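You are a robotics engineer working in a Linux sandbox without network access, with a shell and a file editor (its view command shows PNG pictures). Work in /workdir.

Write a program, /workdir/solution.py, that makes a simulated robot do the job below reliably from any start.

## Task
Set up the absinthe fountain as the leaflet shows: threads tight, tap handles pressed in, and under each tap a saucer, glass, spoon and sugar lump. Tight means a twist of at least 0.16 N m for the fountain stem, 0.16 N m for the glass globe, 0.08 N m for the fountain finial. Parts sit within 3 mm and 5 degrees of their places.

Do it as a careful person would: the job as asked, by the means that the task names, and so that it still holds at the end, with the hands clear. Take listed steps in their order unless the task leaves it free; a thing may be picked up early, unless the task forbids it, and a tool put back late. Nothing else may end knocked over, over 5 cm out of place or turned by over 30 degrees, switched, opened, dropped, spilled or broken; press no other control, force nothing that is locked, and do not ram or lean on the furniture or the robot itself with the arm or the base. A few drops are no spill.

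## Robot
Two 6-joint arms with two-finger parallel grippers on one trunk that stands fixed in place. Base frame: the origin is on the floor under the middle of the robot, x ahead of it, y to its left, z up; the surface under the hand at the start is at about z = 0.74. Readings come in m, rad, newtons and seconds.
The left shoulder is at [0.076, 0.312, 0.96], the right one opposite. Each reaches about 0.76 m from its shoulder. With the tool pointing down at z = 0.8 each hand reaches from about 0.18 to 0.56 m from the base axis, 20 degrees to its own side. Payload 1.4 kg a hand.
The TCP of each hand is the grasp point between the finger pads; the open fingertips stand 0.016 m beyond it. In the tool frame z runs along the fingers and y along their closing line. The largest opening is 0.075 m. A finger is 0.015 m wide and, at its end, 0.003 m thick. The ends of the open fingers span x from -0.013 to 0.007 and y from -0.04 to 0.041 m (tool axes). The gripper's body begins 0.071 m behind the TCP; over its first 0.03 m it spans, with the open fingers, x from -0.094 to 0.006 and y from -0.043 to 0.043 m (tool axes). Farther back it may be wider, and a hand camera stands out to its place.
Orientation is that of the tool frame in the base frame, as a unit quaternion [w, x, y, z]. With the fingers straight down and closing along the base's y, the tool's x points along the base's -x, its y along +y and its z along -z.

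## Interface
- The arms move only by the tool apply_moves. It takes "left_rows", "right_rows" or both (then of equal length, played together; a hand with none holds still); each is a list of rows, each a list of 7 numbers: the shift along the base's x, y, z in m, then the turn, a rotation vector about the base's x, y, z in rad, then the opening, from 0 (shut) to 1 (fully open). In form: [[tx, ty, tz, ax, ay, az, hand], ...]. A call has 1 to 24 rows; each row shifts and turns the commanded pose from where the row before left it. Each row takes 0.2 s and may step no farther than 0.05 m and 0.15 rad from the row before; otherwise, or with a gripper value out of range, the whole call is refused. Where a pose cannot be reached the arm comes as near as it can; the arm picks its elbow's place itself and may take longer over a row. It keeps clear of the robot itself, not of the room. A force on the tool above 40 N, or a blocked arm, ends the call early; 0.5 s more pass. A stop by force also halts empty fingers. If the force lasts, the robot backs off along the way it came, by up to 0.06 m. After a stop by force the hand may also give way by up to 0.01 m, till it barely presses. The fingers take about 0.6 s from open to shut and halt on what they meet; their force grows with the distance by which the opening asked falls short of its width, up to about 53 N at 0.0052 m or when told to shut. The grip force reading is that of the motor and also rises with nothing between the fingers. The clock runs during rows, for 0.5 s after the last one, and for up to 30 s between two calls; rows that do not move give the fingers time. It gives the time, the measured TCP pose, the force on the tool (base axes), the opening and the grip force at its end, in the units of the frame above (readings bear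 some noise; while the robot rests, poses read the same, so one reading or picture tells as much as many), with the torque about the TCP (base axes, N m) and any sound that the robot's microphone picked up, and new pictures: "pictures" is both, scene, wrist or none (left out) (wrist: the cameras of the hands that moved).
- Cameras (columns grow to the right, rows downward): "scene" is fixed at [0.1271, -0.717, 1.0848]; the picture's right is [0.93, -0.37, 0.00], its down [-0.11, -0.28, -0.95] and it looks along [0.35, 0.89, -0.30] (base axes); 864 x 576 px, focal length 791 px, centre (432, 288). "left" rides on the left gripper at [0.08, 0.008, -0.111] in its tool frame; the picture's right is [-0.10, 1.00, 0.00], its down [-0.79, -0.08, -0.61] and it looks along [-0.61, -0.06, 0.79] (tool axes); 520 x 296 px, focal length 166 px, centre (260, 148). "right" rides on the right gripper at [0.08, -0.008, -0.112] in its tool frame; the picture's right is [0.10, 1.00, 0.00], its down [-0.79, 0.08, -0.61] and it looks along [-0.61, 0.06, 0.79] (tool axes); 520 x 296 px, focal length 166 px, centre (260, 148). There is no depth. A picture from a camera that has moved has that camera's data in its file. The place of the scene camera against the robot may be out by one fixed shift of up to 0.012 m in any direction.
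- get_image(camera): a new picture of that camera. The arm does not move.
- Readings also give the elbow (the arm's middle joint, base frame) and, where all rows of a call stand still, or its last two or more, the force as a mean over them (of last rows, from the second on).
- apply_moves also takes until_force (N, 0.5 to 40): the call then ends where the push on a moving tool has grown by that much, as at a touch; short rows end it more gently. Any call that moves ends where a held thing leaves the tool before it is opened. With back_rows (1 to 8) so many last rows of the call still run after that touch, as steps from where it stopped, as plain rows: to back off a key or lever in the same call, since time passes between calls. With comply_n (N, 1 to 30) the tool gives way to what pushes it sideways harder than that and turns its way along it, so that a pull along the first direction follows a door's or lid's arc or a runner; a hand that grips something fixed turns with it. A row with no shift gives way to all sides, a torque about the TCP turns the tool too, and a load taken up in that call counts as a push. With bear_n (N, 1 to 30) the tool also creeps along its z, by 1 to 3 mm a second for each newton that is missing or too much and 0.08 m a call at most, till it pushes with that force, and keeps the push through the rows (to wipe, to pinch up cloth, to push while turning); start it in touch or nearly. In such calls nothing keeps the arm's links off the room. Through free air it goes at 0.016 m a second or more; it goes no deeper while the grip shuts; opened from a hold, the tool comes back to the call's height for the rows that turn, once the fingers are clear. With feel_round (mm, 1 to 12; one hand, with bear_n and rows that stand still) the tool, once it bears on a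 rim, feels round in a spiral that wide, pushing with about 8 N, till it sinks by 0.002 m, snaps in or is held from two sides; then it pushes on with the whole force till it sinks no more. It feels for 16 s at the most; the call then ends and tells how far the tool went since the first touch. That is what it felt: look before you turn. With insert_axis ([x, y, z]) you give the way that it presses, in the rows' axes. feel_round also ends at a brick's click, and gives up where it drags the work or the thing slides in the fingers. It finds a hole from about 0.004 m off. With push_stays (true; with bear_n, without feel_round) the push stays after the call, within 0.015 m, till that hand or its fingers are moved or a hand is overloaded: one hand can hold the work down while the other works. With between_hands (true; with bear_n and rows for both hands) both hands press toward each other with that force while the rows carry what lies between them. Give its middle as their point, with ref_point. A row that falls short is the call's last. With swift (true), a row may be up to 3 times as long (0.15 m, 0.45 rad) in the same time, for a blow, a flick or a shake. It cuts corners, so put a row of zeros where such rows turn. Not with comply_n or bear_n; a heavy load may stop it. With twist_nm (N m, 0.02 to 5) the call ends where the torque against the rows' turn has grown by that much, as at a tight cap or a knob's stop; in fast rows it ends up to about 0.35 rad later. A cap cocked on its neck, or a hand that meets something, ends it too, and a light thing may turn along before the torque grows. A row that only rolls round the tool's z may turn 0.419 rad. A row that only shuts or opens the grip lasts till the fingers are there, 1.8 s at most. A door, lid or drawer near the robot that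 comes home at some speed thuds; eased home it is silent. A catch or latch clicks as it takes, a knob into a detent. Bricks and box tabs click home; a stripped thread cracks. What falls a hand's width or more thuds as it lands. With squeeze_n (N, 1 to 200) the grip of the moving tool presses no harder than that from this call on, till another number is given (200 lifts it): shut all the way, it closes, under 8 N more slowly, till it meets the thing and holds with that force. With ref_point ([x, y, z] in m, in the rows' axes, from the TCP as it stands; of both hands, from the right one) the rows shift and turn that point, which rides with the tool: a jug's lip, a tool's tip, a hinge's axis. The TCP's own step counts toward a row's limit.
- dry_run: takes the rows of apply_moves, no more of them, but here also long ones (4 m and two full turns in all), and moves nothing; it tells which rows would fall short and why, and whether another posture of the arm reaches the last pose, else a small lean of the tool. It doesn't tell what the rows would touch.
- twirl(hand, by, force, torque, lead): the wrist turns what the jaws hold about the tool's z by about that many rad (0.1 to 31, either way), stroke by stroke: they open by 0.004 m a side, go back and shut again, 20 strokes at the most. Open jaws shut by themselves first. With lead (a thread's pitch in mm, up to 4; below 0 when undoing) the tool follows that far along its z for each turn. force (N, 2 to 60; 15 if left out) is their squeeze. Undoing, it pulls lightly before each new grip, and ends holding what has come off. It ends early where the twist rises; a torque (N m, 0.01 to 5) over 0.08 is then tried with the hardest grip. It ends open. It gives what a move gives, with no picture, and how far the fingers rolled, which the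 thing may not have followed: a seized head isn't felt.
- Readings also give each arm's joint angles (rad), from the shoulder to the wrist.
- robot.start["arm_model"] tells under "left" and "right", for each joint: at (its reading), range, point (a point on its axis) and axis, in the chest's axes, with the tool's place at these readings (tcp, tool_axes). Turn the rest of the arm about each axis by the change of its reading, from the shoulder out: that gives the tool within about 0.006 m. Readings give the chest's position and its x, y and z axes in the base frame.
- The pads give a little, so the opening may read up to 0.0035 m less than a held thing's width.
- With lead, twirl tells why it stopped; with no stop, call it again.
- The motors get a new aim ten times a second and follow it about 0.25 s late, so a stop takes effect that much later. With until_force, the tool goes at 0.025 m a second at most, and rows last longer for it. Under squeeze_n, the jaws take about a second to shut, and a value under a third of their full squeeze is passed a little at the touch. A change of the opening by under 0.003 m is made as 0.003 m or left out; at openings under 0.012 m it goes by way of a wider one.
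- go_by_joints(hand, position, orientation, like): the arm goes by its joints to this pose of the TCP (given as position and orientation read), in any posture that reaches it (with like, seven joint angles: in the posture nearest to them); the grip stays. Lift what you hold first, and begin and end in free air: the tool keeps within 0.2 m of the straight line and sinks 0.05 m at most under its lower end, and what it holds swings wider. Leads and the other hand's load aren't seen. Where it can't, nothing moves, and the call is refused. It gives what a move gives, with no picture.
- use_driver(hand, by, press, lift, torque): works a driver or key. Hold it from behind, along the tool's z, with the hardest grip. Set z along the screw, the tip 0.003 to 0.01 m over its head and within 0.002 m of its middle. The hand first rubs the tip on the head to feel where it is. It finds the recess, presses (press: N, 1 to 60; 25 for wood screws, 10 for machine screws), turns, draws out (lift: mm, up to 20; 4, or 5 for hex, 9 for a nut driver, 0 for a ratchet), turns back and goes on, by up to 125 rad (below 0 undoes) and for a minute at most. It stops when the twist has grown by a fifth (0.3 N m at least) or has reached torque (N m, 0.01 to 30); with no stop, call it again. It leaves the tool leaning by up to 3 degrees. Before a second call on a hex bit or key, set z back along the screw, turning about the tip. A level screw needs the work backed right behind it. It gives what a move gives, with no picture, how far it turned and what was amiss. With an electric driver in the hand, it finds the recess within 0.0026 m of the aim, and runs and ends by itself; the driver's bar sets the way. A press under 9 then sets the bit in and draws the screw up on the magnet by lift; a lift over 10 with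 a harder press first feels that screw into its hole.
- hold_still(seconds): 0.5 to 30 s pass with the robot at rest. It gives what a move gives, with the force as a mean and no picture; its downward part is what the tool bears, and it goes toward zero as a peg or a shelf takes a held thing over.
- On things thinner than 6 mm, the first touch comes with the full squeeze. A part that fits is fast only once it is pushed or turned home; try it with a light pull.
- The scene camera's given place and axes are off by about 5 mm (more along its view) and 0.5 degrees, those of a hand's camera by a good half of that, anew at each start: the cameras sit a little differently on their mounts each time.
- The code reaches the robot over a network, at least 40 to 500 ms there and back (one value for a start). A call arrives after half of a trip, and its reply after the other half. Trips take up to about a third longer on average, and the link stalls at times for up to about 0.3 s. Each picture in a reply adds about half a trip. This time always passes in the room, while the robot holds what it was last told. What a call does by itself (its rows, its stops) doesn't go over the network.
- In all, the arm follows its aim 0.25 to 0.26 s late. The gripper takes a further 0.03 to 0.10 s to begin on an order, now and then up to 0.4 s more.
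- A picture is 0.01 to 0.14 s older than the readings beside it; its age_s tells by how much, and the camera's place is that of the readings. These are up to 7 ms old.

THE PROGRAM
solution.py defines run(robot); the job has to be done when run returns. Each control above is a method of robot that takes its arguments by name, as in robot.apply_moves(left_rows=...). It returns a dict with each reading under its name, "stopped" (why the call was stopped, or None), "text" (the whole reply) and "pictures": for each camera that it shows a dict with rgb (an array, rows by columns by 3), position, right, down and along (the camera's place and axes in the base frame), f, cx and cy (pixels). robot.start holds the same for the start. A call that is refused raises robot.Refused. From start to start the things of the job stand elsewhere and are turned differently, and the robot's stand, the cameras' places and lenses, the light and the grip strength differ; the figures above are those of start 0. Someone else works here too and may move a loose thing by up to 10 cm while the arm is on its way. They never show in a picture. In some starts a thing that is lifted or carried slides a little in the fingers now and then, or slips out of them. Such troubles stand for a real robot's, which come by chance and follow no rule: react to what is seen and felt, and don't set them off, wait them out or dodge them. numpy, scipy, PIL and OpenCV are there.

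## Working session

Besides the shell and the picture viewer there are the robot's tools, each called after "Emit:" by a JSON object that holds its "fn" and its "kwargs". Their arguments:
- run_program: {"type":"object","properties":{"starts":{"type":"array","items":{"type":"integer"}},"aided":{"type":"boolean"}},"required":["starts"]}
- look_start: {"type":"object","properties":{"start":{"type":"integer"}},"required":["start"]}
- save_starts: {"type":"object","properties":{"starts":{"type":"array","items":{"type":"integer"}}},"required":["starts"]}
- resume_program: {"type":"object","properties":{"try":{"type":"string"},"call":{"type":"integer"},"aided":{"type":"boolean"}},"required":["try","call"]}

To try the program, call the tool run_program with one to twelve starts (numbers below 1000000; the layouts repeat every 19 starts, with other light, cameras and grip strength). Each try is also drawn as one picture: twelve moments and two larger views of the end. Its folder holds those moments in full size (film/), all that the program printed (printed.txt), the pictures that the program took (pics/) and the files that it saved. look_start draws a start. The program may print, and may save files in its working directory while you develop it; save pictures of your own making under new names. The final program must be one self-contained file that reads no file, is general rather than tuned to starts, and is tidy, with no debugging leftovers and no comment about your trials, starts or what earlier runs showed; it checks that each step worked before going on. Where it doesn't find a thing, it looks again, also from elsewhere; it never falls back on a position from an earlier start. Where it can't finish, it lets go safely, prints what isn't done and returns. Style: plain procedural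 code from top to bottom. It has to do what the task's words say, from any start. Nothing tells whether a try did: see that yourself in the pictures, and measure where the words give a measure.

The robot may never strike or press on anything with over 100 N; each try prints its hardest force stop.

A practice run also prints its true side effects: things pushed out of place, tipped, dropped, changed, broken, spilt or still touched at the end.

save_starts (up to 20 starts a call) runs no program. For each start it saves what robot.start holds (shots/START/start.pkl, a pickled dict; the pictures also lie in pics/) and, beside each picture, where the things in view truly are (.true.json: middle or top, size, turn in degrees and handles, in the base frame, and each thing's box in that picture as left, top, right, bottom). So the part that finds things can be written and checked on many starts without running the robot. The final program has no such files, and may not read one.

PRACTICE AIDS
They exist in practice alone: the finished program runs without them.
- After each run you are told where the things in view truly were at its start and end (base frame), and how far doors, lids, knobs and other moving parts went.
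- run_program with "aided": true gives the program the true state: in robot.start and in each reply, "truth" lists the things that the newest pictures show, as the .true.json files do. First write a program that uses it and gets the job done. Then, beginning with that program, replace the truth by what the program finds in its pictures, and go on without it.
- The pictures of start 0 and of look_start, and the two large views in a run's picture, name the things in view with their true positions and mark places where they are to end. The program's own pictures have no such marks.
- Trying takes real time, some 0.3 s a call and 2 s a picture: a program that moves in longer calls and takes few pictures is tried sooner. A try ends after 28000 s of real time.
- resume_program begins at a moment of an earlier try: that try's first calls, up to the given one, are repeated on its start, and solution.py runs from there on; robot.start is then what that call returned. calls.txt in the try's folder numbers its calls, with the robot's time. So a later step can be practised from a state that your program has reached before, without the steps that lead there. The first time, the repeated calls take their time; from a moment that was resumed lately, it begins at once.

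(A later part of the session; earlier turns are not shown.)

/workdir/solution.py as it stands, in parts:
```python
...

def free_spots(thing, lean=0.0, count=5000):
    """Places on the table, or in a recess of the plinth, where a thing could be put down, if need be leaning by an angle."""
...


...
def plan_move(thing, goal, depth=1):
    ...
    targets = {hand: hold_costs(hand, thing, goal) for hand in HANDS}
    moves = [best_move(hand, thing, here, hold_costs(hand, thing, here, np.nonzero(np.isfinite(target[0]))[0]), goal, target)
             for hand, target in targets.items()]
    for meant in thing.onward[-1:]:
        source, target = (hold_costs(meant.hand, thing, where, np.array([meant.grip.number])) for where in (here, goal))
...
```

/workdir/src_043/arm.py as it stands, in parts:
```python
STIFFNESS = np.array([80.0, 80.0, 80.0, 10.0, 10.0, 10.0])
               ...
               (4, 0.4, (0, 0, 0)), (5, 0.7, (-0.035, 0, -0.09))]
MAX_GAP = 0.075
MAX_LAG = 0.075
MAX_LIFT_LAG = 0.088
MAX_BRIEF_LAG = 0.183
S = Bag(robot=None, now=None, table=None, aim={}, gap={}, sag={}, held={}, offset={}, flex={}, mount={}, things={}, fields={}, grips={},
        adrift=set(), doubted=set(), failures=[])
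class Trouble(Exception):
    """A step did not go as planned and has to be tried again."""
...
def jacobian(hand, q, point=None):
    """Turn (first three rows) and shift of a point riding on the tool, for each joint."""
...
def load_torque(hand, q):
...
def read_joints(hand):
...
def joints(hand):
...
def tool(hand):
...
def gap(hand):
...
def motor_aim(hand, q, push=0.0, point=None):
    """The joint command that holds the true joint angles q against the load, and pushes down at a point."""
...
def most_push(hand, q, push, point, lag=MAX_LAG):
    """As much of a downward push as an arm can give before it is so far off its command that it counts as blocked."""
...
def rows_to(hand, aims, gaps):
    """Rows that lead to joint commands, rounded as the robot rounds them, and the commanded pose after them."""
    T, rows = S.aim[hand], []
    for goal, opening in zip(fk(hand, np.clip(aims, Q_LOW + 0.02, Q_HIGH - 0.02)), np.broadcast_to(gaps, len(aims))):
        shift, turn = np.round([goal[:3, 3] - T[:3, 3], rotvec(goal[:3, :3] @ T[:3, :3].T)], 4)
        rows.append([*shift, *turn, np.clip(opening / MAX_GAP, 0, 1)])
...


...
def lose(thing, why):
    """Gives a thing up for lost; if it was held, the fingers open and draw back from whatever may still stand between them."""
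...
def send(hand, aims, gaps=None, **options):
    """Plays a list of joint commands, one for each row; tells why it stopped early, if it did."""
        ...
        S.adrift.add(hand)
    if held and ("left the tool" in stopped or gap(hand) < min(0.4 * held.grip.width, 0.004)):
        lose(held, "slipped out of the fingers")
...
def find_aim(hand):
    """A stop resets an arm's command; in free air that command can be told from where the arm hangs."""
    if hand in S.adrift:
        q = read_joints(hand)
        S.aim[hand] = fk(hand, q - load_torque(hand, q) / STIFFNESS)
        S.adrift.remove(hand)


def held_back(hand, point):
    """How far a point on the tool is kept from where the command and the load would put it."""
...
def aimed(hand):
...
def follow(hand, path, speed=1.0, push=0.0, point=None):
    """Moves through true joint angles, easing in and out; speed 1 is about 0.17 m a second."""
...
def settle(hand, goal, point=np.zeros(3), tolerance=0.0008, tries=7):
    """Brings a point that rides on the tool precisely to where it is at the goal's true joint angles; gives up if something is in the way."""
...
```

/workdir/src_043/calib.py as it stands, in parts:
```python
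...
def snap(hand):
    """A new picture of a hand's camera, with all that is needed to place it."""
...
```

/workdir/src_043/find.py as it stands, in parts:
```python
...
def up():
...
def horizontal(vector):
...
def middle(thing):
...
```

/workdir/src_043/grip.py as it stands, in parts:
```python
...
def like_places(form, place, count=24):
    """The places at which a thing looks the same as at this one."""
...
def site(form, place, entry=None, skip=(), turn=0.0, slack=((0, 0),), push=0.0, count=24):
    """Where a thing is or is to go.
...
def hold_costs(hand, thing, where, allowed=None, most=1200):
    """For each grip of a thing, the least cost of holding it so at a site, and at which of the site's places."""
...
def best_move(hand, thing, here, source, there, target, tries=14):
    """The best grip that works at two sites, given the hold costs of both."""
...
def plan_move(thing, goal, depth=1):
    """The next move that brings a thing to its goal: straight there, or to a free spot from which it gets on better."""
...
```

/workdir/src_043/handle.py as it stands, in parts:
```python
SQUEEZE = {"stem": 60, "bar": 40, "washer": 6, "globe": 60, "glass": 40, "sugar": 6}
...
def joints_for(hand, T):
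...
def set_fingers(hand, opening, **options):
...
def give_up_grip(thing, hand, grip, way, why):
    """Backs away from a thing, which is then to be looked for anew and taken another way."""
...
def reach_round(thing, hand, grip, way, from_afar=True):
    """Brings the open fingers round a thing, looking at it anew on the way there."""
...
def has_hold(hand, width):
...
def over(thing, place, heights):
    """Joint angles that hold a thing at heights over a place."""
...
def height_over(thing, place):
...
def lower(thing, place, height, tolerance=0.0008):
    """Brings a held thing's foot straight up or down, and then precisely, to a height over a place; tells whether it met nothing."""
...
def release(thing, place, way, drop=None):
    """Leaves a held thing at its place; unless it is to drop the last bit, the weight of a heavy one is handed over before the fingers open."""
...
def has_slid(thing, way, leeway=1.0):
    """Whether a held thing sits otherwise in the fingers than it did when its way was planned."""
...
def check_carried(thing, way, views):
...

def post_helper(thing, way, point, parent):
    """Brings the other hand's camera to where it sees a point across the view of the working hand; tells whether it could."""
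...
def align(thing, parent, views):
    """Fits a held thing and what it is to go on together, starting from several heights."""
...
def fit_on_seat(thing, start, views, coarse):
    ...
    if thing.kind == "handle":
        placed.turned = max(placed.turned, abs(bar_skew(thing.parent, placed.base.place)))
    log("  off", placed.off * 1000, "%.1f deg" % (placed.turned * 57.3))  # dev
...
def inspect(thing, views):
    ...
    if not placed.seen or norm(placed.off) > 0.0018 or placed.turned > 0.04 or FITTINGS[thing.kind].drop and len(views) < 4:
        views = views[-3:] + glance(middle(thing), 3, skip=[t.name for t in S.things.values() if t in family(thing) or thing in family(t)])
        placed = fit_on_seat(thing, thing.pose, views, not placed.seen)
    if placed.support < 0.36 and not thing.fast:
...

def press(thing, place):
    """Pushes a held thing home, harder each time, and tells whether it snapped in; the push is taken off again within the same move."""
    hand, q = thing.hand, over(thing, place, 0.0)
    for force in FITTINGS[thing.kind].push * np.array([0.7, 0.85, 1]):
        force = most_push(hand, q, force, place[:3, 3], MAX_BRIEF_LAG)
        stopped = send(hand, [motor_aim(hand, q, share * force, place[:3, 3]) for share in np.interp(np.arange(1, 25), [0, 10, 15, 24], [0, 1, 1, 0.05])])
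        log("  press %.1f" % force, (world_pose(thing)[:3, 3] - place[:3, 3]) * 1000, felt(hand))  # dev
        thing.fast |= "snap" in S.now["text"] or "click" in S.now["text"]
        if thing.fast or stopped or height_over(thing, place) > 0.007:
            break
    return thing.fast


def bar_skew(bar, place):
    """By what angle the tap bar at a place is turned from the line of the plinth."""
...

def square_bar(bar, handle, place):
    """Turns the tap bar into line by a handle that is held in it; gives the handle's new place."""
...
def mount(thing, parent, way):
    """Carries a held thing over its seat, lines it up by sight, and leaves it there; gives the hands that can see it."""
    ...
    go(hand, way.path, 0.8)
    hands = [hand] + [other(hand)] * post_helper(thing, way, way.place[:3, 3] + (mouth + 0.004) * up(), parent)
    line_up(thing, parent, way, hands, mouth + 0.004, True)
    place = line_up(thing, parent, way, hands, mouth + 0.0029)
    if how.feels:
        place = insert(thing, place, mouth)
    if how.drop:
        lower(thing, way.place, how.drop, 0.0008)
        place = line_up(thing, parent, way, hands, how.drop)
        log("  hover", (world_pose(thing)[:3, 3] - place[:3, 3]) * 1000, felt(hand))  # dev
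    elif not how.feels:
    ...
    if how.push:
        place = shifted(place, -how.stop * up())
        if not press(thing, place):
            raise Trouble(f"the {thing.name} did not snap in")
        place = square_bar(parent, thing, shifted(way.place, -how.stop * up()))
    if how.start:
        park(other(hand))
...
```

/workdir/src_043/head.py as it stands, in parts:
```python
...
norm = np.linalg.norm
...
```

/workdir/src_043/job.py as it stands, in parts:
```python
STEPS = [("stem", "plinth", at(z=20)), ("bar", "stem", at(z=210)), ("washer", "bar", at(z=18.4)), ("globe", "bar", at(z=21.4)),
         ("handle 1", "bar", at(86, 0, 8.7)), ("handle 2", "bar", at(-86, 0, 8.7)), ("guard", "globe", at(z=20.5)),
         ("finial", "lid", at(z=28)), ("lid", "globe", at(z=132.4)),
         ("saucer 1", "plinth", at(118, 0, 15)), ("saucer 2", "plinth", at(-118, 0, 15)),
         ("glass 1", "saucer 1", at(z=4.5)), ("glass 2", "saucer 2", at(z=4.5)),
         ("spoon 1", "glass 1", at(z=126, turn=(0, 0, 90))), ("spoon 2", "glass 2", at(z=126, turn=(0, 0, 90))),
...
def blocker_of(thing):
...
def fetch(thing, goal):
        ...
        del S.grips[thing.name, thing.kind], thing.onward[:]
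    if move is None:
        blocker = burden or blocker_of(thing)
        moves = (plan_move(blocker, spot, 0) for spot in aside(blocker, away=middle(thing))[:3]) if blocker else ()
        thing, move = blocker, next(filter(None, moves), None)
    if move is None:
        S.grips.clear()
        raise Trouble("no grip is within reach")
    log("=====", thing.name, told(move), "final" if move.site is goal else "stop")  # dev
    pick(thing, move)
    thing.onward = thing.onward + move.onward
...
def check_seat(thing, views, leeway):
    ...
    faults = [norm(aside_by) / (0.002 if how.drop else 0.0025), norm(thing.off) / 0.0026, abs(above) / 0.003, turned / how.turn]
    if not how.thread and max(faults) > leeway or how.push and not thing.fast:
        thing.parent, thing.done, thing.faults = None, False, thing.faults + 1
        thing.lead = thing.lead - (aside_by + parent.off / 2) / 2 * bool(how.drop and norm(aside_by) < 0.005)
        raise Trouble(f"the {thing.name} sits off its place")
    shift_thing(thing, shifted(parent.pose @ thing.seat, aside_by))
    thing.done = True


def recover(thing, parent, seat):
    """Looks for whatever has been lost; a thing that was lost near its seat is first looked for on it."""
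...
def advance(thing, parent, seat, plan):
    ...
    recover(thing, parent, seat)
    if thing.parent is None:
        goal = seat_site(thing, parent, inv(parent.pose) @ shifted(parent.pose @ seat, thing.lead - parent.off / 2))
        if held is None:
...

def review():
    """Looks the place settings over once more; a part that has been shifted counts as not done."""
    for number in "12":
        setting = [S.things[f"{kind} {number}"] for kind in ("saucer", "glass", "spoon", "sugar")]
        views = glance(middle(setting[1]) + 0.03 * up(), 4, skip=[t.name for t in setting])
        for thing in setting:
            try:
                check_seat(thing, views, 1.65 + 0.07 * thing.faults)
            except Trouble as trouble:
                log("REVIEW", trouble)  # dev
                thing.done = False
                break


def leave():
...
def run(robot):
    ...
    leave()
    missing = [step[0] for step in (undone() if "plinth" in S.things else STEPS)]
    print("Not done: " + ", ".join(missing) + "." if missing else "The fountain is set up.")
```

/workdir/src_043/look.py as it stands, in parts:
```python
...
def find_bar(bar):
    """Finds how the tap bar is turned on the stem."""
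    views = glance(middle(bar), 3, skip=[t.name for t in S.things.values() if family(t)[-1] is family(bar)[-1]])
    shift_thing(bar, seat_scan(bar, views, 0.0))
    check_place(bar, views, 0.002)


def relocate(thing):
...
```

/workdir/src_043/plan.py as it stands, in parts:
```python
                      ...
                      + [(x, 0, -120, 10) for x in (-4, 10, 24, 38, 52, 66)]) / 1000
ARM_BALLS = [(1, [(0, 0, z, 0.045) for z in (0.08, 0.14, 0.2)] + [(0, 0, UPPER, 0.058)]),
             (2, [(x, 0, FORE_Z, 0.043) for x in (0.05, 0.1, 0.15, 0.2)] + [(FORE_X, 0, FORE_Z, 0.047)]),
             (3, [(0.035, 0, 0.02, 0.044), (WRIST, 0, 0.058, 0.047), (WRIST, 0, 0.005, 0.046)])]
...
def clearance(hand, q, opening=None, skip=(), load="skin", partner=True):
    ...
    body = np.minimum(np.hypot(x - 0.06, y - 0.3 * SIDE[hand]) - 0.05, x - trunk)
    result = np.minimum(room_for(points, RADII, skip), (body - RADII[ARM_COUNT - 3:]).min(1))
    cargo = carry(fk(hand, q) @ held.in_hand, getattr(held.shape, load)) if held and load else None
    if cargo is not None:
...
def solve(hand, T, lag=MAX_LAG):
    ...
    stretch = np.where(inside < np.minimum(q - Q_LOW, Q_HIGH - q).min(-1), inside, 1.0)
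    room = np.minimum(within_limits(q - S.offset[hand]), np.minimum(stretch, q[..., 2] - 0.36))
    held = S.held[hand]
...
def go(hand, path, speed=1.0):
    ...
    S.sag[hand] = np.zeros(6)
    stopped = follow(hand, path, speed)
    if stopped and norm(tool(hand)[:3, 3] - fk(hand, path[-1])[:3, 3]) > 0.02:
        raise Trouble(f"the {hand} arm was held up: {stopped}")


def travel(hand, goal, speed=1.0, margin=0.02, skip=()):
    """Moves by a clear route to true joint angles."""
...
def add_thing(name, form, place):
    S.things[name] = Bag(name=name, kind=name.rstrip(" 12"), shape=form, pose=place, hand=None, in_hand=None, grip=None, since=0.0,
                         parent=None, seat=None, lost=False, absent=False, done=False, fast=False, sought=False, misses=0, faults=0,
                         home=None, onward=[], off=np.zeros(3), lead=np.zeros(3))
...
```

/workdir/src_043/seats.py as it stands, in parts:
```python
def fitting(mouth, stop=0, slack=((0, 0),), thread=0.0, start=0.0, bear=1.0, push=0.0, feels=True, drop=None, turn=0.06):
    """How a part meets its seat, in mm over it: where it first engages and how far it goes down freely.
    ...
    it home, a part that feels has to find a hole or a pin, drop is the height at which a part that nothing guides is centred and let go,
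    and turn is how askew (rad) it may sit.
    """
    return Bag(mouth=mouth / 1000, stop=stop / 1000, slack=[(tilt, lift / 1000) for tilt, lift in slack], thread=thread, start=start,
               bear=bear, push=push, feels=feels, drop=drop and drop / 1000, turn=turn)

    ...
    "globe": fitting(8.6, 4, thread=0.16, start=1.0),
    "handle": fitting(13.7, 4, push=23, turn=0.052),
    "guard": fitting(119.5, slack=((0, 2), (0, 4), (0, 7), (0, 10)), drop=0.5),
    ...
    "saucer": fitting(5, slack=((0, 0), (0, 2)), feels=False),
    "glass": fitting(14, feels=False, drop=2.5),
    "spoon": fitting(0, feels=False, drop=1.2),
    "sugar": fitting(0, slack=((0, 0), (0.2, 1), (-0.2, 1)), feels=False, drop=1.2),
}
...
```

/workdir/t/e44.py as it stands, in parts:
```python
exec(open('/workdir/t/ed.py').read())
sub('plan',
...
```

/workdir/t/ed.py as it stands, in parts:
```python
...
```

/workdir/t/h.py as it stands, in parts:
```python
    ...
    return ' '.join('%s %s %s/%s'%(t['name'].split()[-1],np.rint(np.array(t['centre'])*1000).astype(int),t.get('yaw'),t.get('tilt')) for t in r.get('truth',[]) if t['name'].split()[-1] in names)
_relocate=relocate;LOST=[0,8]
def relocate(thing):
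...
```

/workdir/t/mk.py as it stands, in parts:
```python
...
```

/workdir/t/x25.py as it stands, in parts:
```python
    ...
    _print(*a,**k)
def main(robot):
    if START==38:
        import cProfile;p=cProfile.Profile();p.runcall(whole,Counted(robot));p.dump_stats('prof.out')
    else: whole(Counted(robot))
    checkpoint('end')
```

```bash
cd /workdir; for d in runs/04[0-3]_*; do awk -v d=${d##*/} '/===== guard/{g=$0; sub(/.*guard/,"",g)} /hover/{h=$0} / off /{o=$0; sub(/^ *[0-9]+ +off/,"",o)} /TRUE guard/{sub(/^ *[0-9]+ +TRUE guard/,""); print d, $0, "| seen", o, "|", g}' $d/log.txt; done | sed 's/  */ /g; s/\[ /[/g; s/nom \[[^]]*\]//; s/to \[.*//' | cut -c1-170
```

```text
040_start21 par [0. 1.]  z 313 yaw -1 tilt 0 | seen [-0.1 1. 0.9] 0.8 deg | left c2.6 at [0. 0. 110.] w13/21 p36/36 
040_start25 par [-2. -1.]  z 313 yaw -18 tilt 0 | seen [1.5 -0.9 0.1] 1.2 deg | left c2.2 at [0. 0. 109.8] w13/25 p34/34 
040_start27 par [-3. 1.]  z 313 yaw 0 tilt 0 | seen [-2.4 0.2 -0. ] 0.5 deg | left c4.2 at [0. 0. 107.7] w13/21 p17/17 
040_start27 par [-2. -1.]  z 313 yaw 36 tilt 0 | seen [-0.2 -0.9 0.7] 0.4 deg | left c2.6 at [0. 0. 109.4] w13/25 p33/34 
040_start29 par [3. 0.]  z 313 yaw -33 tilt 0 | seen [3. -0.4 1. ] 1.3 deg | left c2.5 at [0. 0. 109.9] w13/25 p34/34 
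040_start29 par [-1. 0.]  z 313 yaw -2 tilt 0 | seen [-1.5 0.4 0.5] 1.3 deg | left c2.4 at [0. 0. 109.9] w13/25 p34/34 
040_start31 par [-2. 0.]  z 313 yaw -15 tilt 0 | seen [-1.5 0.2 1.4] 0.4 deg | left c2.5 at [0. 0. 108.4] w13/25 p32/32 
042_start34 par [-2. 2.]  z 313 yaw 39 tilt 0 | seen [-1.2 1.8 1.5] 0.3 deg | left c2.4 at [0. 0. 109.9] w13/25 p31/31 
042_start34 par [-2. 2.]  z 313 yaw 39 tilt 0 | seen [-1.1 2.5 1.1] 0.5 deg | left c4.9 at [0. 0. 109.3] w13/21 p30/30 
042_start35 par [0. 0.]  z 313 yaw 28 tilt 0 | seen [0.2 0.1 1.2] 0.1 deg | left c4.0 at [0. 0. 109.7] w13/25 p22/22 
042_start36 par [2. -2.]  z 313 yaw 23 tilt 0 | seen [3.5 -1.2 0.7] 1.8 deg | left c2.9 at [0. 0. 109.8] w13/25 p25/26 
042_start36 par [-2. 0.]  z 313 yaw -42 tilt 0 | seen [-0.9 0.5 0.9] 0.4 deg | left c3.8 at [0. 0. 109.8] w13/25 p26/26 
042_start37 par [0. 0.]  z 313 yaw -39 tilt 0 | seen [-0.1 -0.5 1.2] 0.7 deg | left c2.4 at [0. 0. 109.5] w13/25 p35/35 
042_start48 par [-2. 0.]  z 313 yaw -33 tilt 0 | seen [-1.2 -0.4 0.8] 0.4 deg | left c2.7 at [0. 0. 109.4] w13/25 p30/30 
043_start28 par [4. 0.]  z 313 yaw -6 tilt 0 | seen [3.4 0.1 1.5] 1.0 deg | left c4.9 at [0. 0. 108.1] w13/25 p16/16 
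043_start28 par [-3. 1.]  z 313 yaw 26 tilt 0 | seen [-2.7 0.1 1.4] 0.2 deg | left c5.0 at [0. 0. 108.9] w13/21 p30/30 
043_start28 par [-3. 1.]  z 313 yaw 26 tilt 0 | seen [-2.3 1.3 0.8] 0.2 deg | left c4.9 at [0. 0. 109.3] w13/25 p35/36 
043_start38 par [-4. 1.]  z 313 yaw -13 tilt 0 | seen [-3.2 0.8 0.6] 0.4 deg | left c2.8 at [0. 0. 108.9] w13/25 p32/33 
043_start38 par [-4. 1.]  z 313 yaw -13 tilt 0 | seen [-3.7 1.3 0.6] 0.3 deg | left c6.7 at [0. 0. 108.9] w13/21 p32/32 
043_start39 par [3. -2.]  z 313 yaw 21 tilt 0 | seen [3.2 -1.6 0.9] 0.6 deg | left c2.7 at [0. 0. 109.2] w13/25 p31/31 
043_start39 par [3. -2.]  z 313 yaw 21 tilt 0 | seen [2.9 -2. 1.5] 0.7 deg | left c6.8 at [0. 0. 109.7] w13/21 p27/27 
043_start39 par [-4. 0.]  z 313 yaw 19 tilt 0 | seen [-3.7 0.6 1. ] 1.0 deg | left c5.8 at [0. 0. 108.8] w13/25 p30/30 
043_start39 par [-4. 0.]  z 313 yaw 19 tilt 0 | seen [-4. -0.2 1.3] 0.5 deg | left c6.5 at [0. 0. 110.] w13/21 p30/30 
043_start40 par [-2. -1.]  z 313 yaw 10 tilt 0 | seen [-1.8 0.3 0.7] 0.2 deg | left c2.2 at [0. 0. 109.9] w13/25 p36/36 
043_start52 par [-1. 1.]  z 313 yaw -3 tilt 0 | seen [-0.3 0.1 1.1] 0.3 deg | left c2.3 at [0. 0. 110.] w13/25 p33/33 
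043_start53 par [-3. 0.]  z 313 yaw -40 tilt 0 | seen [-2.6 -0.4 -0. ] 0.1 deg | left c2.5 at [0. 0. 109.5] w13/25 p35/35 
043_start54 par [2. 0.]  z 313 yaw 37 tilt 0 | seen [1.1 -0.3 1.5] 0.2 deg | left c3.2 at [0. 0. 109.8] w13/21 p30/30 
043_start55 par [-2. -1.]  z 313 yaw 33 tilt 0 | seen [-1.4 -0.8 1. ] 0.2 deg | left c3.5 at [0. 0. 109.] w13/25 p26/27 
043_start69 par [0. 0.]  z 313 yaw -4 tilt 0 | seen [0.2 -0.4 1.3] 0.3 deg | left c2.4 at [0. 0. 109.3] w13/25 p33/33 
```

```bash
cd /workdir; cat > t/e1.py <<'E'
exec(open('/workdir/t/ed.py').read())
sub('arm',
 ('''    T, rows = S.aim[hand], []
    for goal, opening in zip(fk(hand, np.clip(aims, Q_LOW + 0.02, Q_HIGH - 0.02)), np.broadcast_to(gaps, len(aims))):''',
  '''    T, rows = S.aim[hand], []
    aims = aims + np.maximum(LEAST_BEND - aims[:, 2:3], 0) * (0, -0.5, 1, -0.5, 0, 0)
    for goal, opening in zip(fk(hand, np.clip(aims, Q_LOW + 0.02, Q_HIGH - 0.02)), np.broadcast_to(gaps, len(aims))):'''),
 ('MAX_GAP = 0.075\n','LEAST_BEND = 0.36\nMAX_GAP = 0.075\n'),
 ('''    if held and ("left the tool"''','''    if held and held.kind == "handle" and S.now["text"].rfind("snap") != S.now["text"].rfind("pop"):
        held.fast = S.now["text"].rfind("snap") > S.now["text"].rfind("pop")
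    if held and ("left the tool"'''),
 ('''    if hand in S.adrift:
        q = read_joints(hand)
        S.aim[hand] = fk(hand, q - load_torque(hand, q) / STIFFNESS)
        S.adrift.remove(hand)
''','''    if hand in S.adrift and norm(held_back(hand, np.zeros(3))) > 0.006:
        q = read_joints(hand)
        log("  aim found", held_back(hand, np.zeros(3)) * 1000)  # dev
        S.aim[hand] = fk(hand, q - load_torque(hand, q) / STIFFNESS)
'''))
sub('plan',
 ('''    stopped = follow(hand, path, speed)
    if stopped and''','''    stopped = follow(hand, path, speed)
    if hand in S.adrift and not stopped:
        find_aim(hand)
        S.adrift.remove(hand)
        stopped = follow(hand, path[-1], 0.5)
    if stopped and'''),
 ('q[..., 2] - 0.36))','q[..., 2] - LEAST_BEND))'),
 ('''[(0, 0, UPPER, 0.058)]),
             (2, [(x, 0, FORE_Z, 0.043) for x in (0.05, 0.1, 0.15, 0.2)] + [(FORE_X, 0, FORE_Z, 0.047)]),''',
  '''[(0, 0, UPPER, 0.065)]),
             (2, [(0, 0, FORE_Z, 0.055)] + [(x, 0, FORE_Z, 0.043) for x in (0.05, 0.1, 0.15, 0.2)] + [(FORE_X, 0, FORE_Z, 0.047)]),'''),
 ('''    result = np.minimum(room_for(points, RADII, skip), (body - RADII[ARM_COUNT - 3:]).min(1))
''','''    elbow = np.maximum(points[:, 3, 0] - 0.135, np.abs(points[:, 3, 1]) - 0.09)
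    result = np.minimum(room_for(points, RADII, skip), np.minimum((body - RADII[ARM_COUNT - 3:]).min(1), elbow))
'''))
func('handle','pick','''
def grasp(thing, move):
    hand, grip = move.hand, move.grip
    reach_round(thing, hand, grip, move.start)
    set_fingers(hand, 0, squeeze_n=SQUEEZE.get(thing.kind, 30))
    log("  shut, expected %.1f" % (grip.width * 1000), felt(hand))  # dev
    if not has_hold(hand, grip.width):
        give_up_grip(thing, hand, grip, move.start, "was not between the fingers")
    grip.width, thing.home = gap(hand), thing.pose if thing.home is None else thing.home
    thing.in_hand = inv(tool(hand)) @ thing.pose
    thing.in_hand[1, 3] -= carry(thing.in_hand, grip.contact)[1]
    thing.hand, thing.grip, thing.planned, S.held[hand] = hand, grip, move.end, thing
    thing.parent, thing.done, thing.sought = None, False, False


def pick(thing, move):
    grasp(thing, move)
    T = tool(move.hand)
    follow(move.hand, solve(move.hand, shifted(T, move.start.loaded))[0], 0.3)
    check_hold(thing, [look(move.hand)])
    if has_slid(thing, move.start):
        S.failures.append(T)
''')
func('handle','post_helper','''
def post_helper(thing, way, point, parent, eye):
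    """Brings the other hand's camera to where it sees a point across the view from an eye; tells whether it could."""
    hand, helper = thing.hand, other(thing.hand)
    T = way.place @ inv(thing.in_hand)
    facing = solve(hand, shifted(T, np.array([np.zeros(3), way.empty[-1]])))[0]
    add_thing("seated", thing.shape, way.place)
    goal = viewpoint(helper, point, 0.35, [eye - point, point - eye], [parent.name, "seated"], facing=facing)
    del S.things["seated"]
    path = None if goal is None else plan_route(helper, goal, 0.02)
    if path is not None:
        go(helper, path)
        send(helper, [aimed(helper)])
    return path is not None


def side_views(thing, way, parent):
    """Pictures of a held thing's foot and its seat, by the other hand from two sides and by its own."""
    views = [snap(thing.hand)]
    for _ in range(2):
        point, eye = way.place[:3, 3] + 0.005 * up(), views[-1].pose[:3, 3]
        if post_helper(thing, way, point, parent, point + horizontal(eye - point)):
            views.append(snap(other(thing.hand)))
    return views[1:] + [snap(thing.hand)]
''')
func('handle','press','''
def press(thing, place):
    """Pushes a held thing home, harder each time, till it is heard to snap in; the push is taken off again within the same move."""
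    hand, q = thing.hand, over(thing, place, 0.0)
    for force in FITTINGS[thing.kind].push * np.array([0.7, 0.85, 1]):
        force = most_push(hand, q, force, place[:3, 3], MAX_BRIEF_LAG)
        stopped = send(hand, [motor_aim(hand, q, share * force, place[:3, 3]) for share in np.interp(np.arange(1, 25), [0, 10, 15, 24], [0, 1, 1, 0.05])])
        log("  press %.1f" % force, (world_pose(thing)[:3, 3] - place[:3, 3]) * 1000, felt(hand))  # dev
        if thing.fast or stopped or height_over(thing, place) > 0.007:
            break
    if not thing.fast:
        raise Trouble(f"the {thing.name} did not snap in")
''')
func('handle','square_bar','''
def square_bar(bar, handle, place, way):
    """Turns the tap bar into line by a handle that is held fast in it, and gives the handle's new place.

    The push that this takes grows slowly, and is taken off again so that the hand does not spring aside as it opens.
    """
    hand, here, push = handle.hand, world_pose(handle), 0.0
    turn = turn_about(bar.pose[:3, 3], -bar_skew(bar, bar.pose) * up())
    shift_thing(bar, turn @ bar.pose)
    place, way.empty, sideways = turn @ place, way.empty @ turn[:3, :3].T, bar.pose[:3, 1]
    spin = turn_about(here[:3, 3], rotvec(place[:3, :3] @ here[:3, :3].T) @ up() * up())
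    q = joints_for(hand, shifted(spin @ tool(hand), horizontal((place - here)[:3, 3])))
    lever = sideways @ jacobian(hand, q, place[:3, 3])[3:]
    follow(hand, q, 0.25, 0.5, place[:3, 3])
    for _ in range(14):
        miss = (place - world_pose(handle))[:3, 3] @ sideways
        if abs(miss) < 0.0008:
            break
        push = np.clip(push + (miss + 0.0006 * np.sign(miss)) / (lever / STIFFNESS @ lever), -4, 4)
        send(hand, [motor_aim(hand, q, 0.5, place[:3, 3]) + push * lever / STIFFNESS] * 2)
    follow(hand, joints(hand), 0.25)
    log("  squared", np.degrees(rotvec(turn[:3, :3])), "push %.1f" % push, _, (world_pose(handle) - place)[:3, 3] * 1000, felt(hand))  # dev
    return place


def straighten(handle):
    """Takes hold of a handle that is fast in the tap bar once more, and turns it and the bar into line; gives the hand that did it."""
    bar, skip = handle.parent, [t.name for t in family(handle.parent)]
    here = site(handle.shape, handle.pose, 0.002, skip)
    there = site(handle.shape, turn_about(bar.pose[:3, 3], -bar_skew(bar, bar.pose) * up()) @ handle.pose, 0.002, skip)
    moves = (best_move(hand, handle, here, hold_costs(hand, handle, here), there, hold_costs(hand, handle, there)) for hand in HANDS)
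    move = min(filter(None, moves), key=lambda move: move.cost, default=None)
    if move is None:
        return []
    log("===== straighten", told(move))  # dev
    grasp(handle, move)
    place = min(like_places(handle.shape, bar.pose @ handle.seat), key=lambda place: norm(place - handle.pose))
    release(handle, square_bar(bar, handle, place, move.start), move.start)
    handle.parent = bar
    return [move.hand]
''')
func('handle','line_up','''
def line_up(thing, parent, way, views, height, carried=False):
    """Centres a held thing by sight at a height over its seat, and gives the seat's place."""
    before = parent.pose
    if carried or abs(gap(thing.hand) - thing.grip.width) > 0.0006:
        check_carried(thing, way, views)
    align(thing, parent, views)
    way.place = parent.pose @ inv(before) @ way.place
    settle(thing.hand, over(thing, way.place, height_over(thing, way.place)), thing.in_hand[:3, 3], 0.002)
    if not lower(thing, way.place, height, 0.0006) and height_over(thing, way.place) > height + 0.003:
        raise Trouble(f"the {thing.name} met something over its seat")
    return way.place
''')
sub('handle',
 ('''    hands = [hand] + [other(hand)] * post_helper(thing, way, way.place[:3, 3] + (mouth + 0.004) * up(), parent)
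    line_up(thing, parent, way, hands, mouth + 0.004, True)
    place = line_up(thing, parent, way, hands, mouth + 0.0029)
''','''    eye = carry(tool(hand), S.mount[hand][:3, 3])
    hands = [hand] + [other(hand)] * post_helper(thing, way, way.place[:3, 3] + (mouth + 0.004) * up(), parent, eye)
    line_up(thing, parent, way, [snap(each) for each in hands], mouth + 0.004, True)
    place = line_up(thing, parent, way, [snap(each) for each in hands], mouth + 0.0029)
'''),
 ('''        lower(thing, way.place, how.drop, 0.0008)
        place = line_up(thing, parent, way, hands, how.drop)
''','''        lower(thing, way.place, how.drop)
        place = line_up(thing, parent, way, side_views(thing, way, parent), how.drop)
'''),
 ('''        place = shifted(place, -how.stop * up())
        if not press(thing, place):
            raise Trouble(f"the {thing.name} did not snap in")
        place = square_bar(parent, thing, shifted(way.place, -how.stop * up()))
''','''        press(thing, shifted(place, -how.stop * up()))
        place = square_bar(parent, thing, shifted(way.place, -how.stop * up()), way)
'''),
 ('''        placed.turned = max(placed.turned, abs(bar_skew(thing.parent, placed.base.place)))''',
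  '''        placed.turned = max(placed.turned, 1.7 * abs(bar_skew(thing.parent, placed.base.place)))'''),
 ('''        views = views[-3:] + glance(middle(thing), 3, skip=[t.name for t in S.things.values() if t in family(thing) or thing in family(t)])
''','''        skip = [t.name for t in S.things.values() if t in family(thing) or thing in family(t)]
        views = views[-3:] + (find_bar(thing.parent) if thing.kind == "handle" else glance(middle(thing), 3, skip=skip))
'''))
sub('look',('''    """Finds how the tap bar is turned on the stem."""''','''    """Finds how the tap bar is turned on the stem, and gives the pictures that show it."""'''),
 ('''    check_place(bar, views, 0.002)
''','''    check_place(bar, views, 0.002)
    return views
'''))
sub('plan',('sought=False, misses=0','sought=False, amiss=False, misses=0'))
sub('job',
 ('''    if not how.thread and max(faults) > leeway or how.push and not thing.fast:
        thing.parent, thing.done, thing.faults = None, False, thing.faults + 1
''','''    worst = 0 if how.thread else faults[-1] if thing.fast else max(faults)
    if worst > leeway or how.push and not thing.fast:
        thing.parent, thing.done, thing.faults = parent if thing.fast else None, False, thing.faults + 1
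'''),
 ('''    thing.done = True


def recover''','''    thing.done, thing.amiss = True, worst > 1.65


def recover'''),
 ('''    if move is None:
        blocker = burden or blocker_of(thing)
        moves = (plan_move(blocker, spot, 0) for spot in aside(blocker, away=middle(thing))[:3]) if blocker else ()
        thing, move = blocker, next(filter(None, moves), None)
    if move is None:
        S.grips.clear()
        raise Trouble("no grip is within reach")
''','''    if move is None:
        blocker = burden or blocker_of(thing)
        moves = (plan_move(blocker, spot, 0) for spot in aside(blocker, away=middle(thing))[:3]) if blocker else ()
        move = next(filter(None, moves), None)
        if move is None:
            S.grips.clear()
            lose(thing, "cannot be gripped")
        thing = blocker
'''),
 ('''    if thing.parent is None:
        goal = seat_site''','''    if thing.parent and how.push and thing.fast:
        hands = straighten(thing)
    if thing.parent is None:
        goal = seat_site'''),
 ('''    missing = [step[0] for step in (undone() if "plinth" in S.things else STEPS)]
''','''    missing = [step[0] for step in (undone() if "plinth" in S.things else STEPS)] + [t.name for t in S.things.values() if t.done and t.amiss]
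'''))
func('job','review','''
def review():
    """Looks the taps and the place settings over once more; a part that has been shifted counts as not done."""
    for names in (["handle 1", "handle 2"], *([f"{kind} {number}" for kind in ("saucer", "glass", "spoon", "sugar")] for number in "12")):
        things = [S.things[name] for name in names]
        try:
            views = find_bar(S.things["bar"]) if things[0].fast else glance(middle(things[1]) + 0.03 * up(), 4, skip=names)
            for thing in things:
                check_seat(thing, views, FITTINGS[thing.kind].leeway + 0.07 * thing.faults)
        except Trouble as trouble:
            log("REVIEW", trouble)  # dev
            for thing in things:
                thing.done &= not family(thing)[-1].lost
''')
sub('seats',('drop=None, turn=0.06):','drop=None, turn=0.06, leeway=1.65):'),
 ('''    and turn is how askew (rad) it may sit.''','''    turn is how askew (rad) it may sit, and leeway how much more is let pass at the last look, when redoing it has become a risk.'''),
 ('turn=turn)','turn=turn, leeway=leeway)'),
 ('push=23, turn=0.052)','push=23, turn=0.052, leeway=1.2)'),
 ('feels=False, drop=2.5)','feels=False, drop=2.5, leeway=1.55)'),
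 ('"spoon": fitting(0, feels=False, drop=1.2)','"spoon": fitting(0, feels=False, drop=1.2, leeway=1.4)'),
 ('(-0.2, 1)), feels=False, drop=1.2)','(-0.2, 1)), feels=False, drop=1.2, leeway=1.15)'))
open('/workdir/t/x25.py','w').write('''def main(robot):
    whole(Counted(robot))
    checkpoint('end')
''')
E
python3 t/e1.py && sed -n '/^def snap/,/^def [a-z]/p;/^def place_view/,/^def [a-z]/p' src/calib.py; cat src/find.py | sed -n '/^def search/,/^def find_table/p'
```

```text
def snap(hand):
    """A new picture of a hand's camera, with all that is needed to place it."""
    picture = S.robot.get_image(camera=hand)["pictures"][hand]
    view = Bag(hand=hand, rgb=np.asarray(picture["rgb"], np.uint8), f=picture["f"], read=read_joints(hand), gap=gap(hand),
               centre=np.array([picture["cx"], picture["cy"]]) - 0.5, torque=borne_torque(hand),
               time=S.now["clock"], gaps={h: gap(h) for h in HANDS}, facing=read_joints(other(hand)),
               facing_torque=borne_torque(other(hand)))
    place_view(view)
    prepare(view)
    return view


def place_view(view, play=0.0):
def place_view(view, play=0.0):
    view.q = view.read + S.offset[view.hand] + S.flex[view.hand] * view.torque + play
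    view.tool = fk(view.hand, view.q)
    view.pose = view.tool @ S.mount[view.hand]
    partner = other(view.hand)
    q = view.facing + S.offset[partner] + S.flex[partner] * view.facing_torque
    view.tools = {view.hand: view.tool, partner: fk(partner, q)}
    view.arm = np.c_[arm_balls(partner, q, 0), RADII][np.r_[:ARM_COUNT, -7:0]]


def project(view, points):
def search(kind, views, low, high, skip=(), thorough=False):
    """The best fit of a kind of thing within a part of the table, or None."""
    form = SHAPES[kind]
    scan = edge_scan if thorough or kind in ("glass", "guard", "sugar", "globe") else paint_scan
    sought, rests = BALL if kind == "globe" else form, form.rests[:None if thorough else form.usual]
    proposals = sorted((p for rest in (BALL.rests if sought is BALL else rests) for p in scan(sought, rest, views, low, high, skip)), key=lambda p: -p[0])
    starts = [start for value, start in proposals if value > 0.5 * proposals[0][0] and intrusion(sought, start, skip) < 0.02][:4 + 3 * thorough]
    results = sorted((confirm(sought, start, views, skip) for start in starts), key=lambda r: -r.score)
    if results and any(rest[2, 2] < 0.9 for rest in rests):
        spots = [carry(inv(S.table) @ r.place, sought.centre)[:2] for r in results[:1 + (sought is BALL)]]
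        results = [] if sought is BALL else results
        for spot, rest in product(spots, rests):
            near = edge_scan(form, rest, views, spot - form.size / 4, spot + form.size / 4, skip)
            results += [confirm(form, start, views, skip, 0.004) for value, start in near[:2] if value > 0.7 * near[0][0]]
    return max(results, key=lambda r: r.score, default=None)


def level_table(views):
    """Sets the table's plane by the heights at which the things on it are seen."""
    rows = []
    for thing in [t for t in S.things.values() if t.kind in ("plinth", "saucer", "lid", "dish", "holder", "rack", "washer stand", "bar stand", "guard")]:
        result = fit([guess(thing.shape, thing.pose, doubt(thing.pose, 0.004, 0.005, 0.01, 0.03, up()), [thing.name])],
                     best_views(views, middle(thing), 12), (0.003, 0.002, 0.001, 0.0005))
        thing.pose = result.place
        x, y, z = carry(inv(S.table), result.place[:3, 3])
        rows.append(np.array([1, x, y, z]) / np.sqrt(result.spread[5, 5] + 0.0005 ** 2))
    rows = np.r_[rows, np.diag([100, 200, 200, 0])]
    lift, along_x, along_y = np.linalg.lstsq(rows[:, :3], rows[:, 3])[0]
    S.table = S.table @ pose(rot([along_y, -along_x, 0]), (0, 0, lift))
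```

```bash
cd /workdir; cat > t/e2.py <<'E'
exec(open('/workdir/t/ed.py').read())
sub('handle',('''    moves = (best_move(hand, handle, here, hold_costs(hand, handle, here), there, hold_costs(hand, handle, there)) for hand in HANDS)
    move = min(filter(None, moves), key=lambda move: move.cost, default=None)
''','''    move = direct_move(handle, here, there, {hand: hold_costs(hand, handle, there) for hand in HANDS})
'''))
sub('grip',('''    moves = [best_move(hand, thing, here, hold_costs(hand, thing, here, np.nonzero(np.isfinite(target[0]))[0]), goal, target)
             for hand, target in targets.items()]
''','''    moves = [direct_move(thing, here, goal, targets)]
'''),('''def free_spots(''','''def direct_move(thing, here, there, targets):
    """The best move of a thing between two sites by either hand, given the hold costs at the second; or None."""
    moves = [best_move(hand, thing, here, hold_costs(hand, thing, here, np.nonzero(np.isfinite(target[0]))[0]), there, target)
             for hand, target in targets.items()]
    return min(filter(None, moves), key=lambda move: move.cost, default=None)


def free_spots('''))
sub('/workdir/t/h.py',('LOST=[0,8]','LOST=[0,14]'))
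E
python3 t/e2.py; cat > t/fin.py <<'E'
import re
mods=[open(f'/workdir/src/{m}.py').read().strip('\n') for m in open('/workdir/src/ORDER').read().split()]
out=mods[0]
for a,m in zip(mods,mods[1:]):
    out+=('\n\n\n' if m.startswith(('def ','class ')) or a.split('\n')[-1].startswith(' ') else '\n\n')+m
out='\n'.join(l for l in out.split('\n') if not l.endswith('# dev'))+'\n'
compile(out,'solution.py','exec');open('/workdir/solution.py','w').write(out);print(len(out.split('\n')),'lines')
E
python3 t/fin.py; grep -n "log(\|note(\|checkpoint(\|traceback" solution.py; python3 t/g14.py 043_start53 globe "handle 1" 2>&1 | tail -3; python3 t/mk.py h.py x25.py; python3 -c "import ast;ast.parse(open('/workdir/solution.py').read())"
```

```text
2709 lines
1335:    cost, chosen = np.log(norm(ways, axis=1)), []
1387:        seen, depth = level_warp(view, np.dstack([np.log(view.rgb * view.balance + 10), open_view(view)]), xs, ys, 0)
1834:    cost = np.log(norm(ray, axis=1)) + np.abs(np.arcsin(ways[:, 2]) - rise) + 0.6 * norm(ray[:, :2] / ray[:, 2:] + (0, 0.33), axis=1) + 0.3 * posture_cost(q, reach)
 3.3s l c2.0 z22 w22 p86/87 => r c5.5 z22 w22 p72/4
 3.1s l c2.6 z21 w22 p70/71 => r c7.0 z26 w22 p72/3
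```

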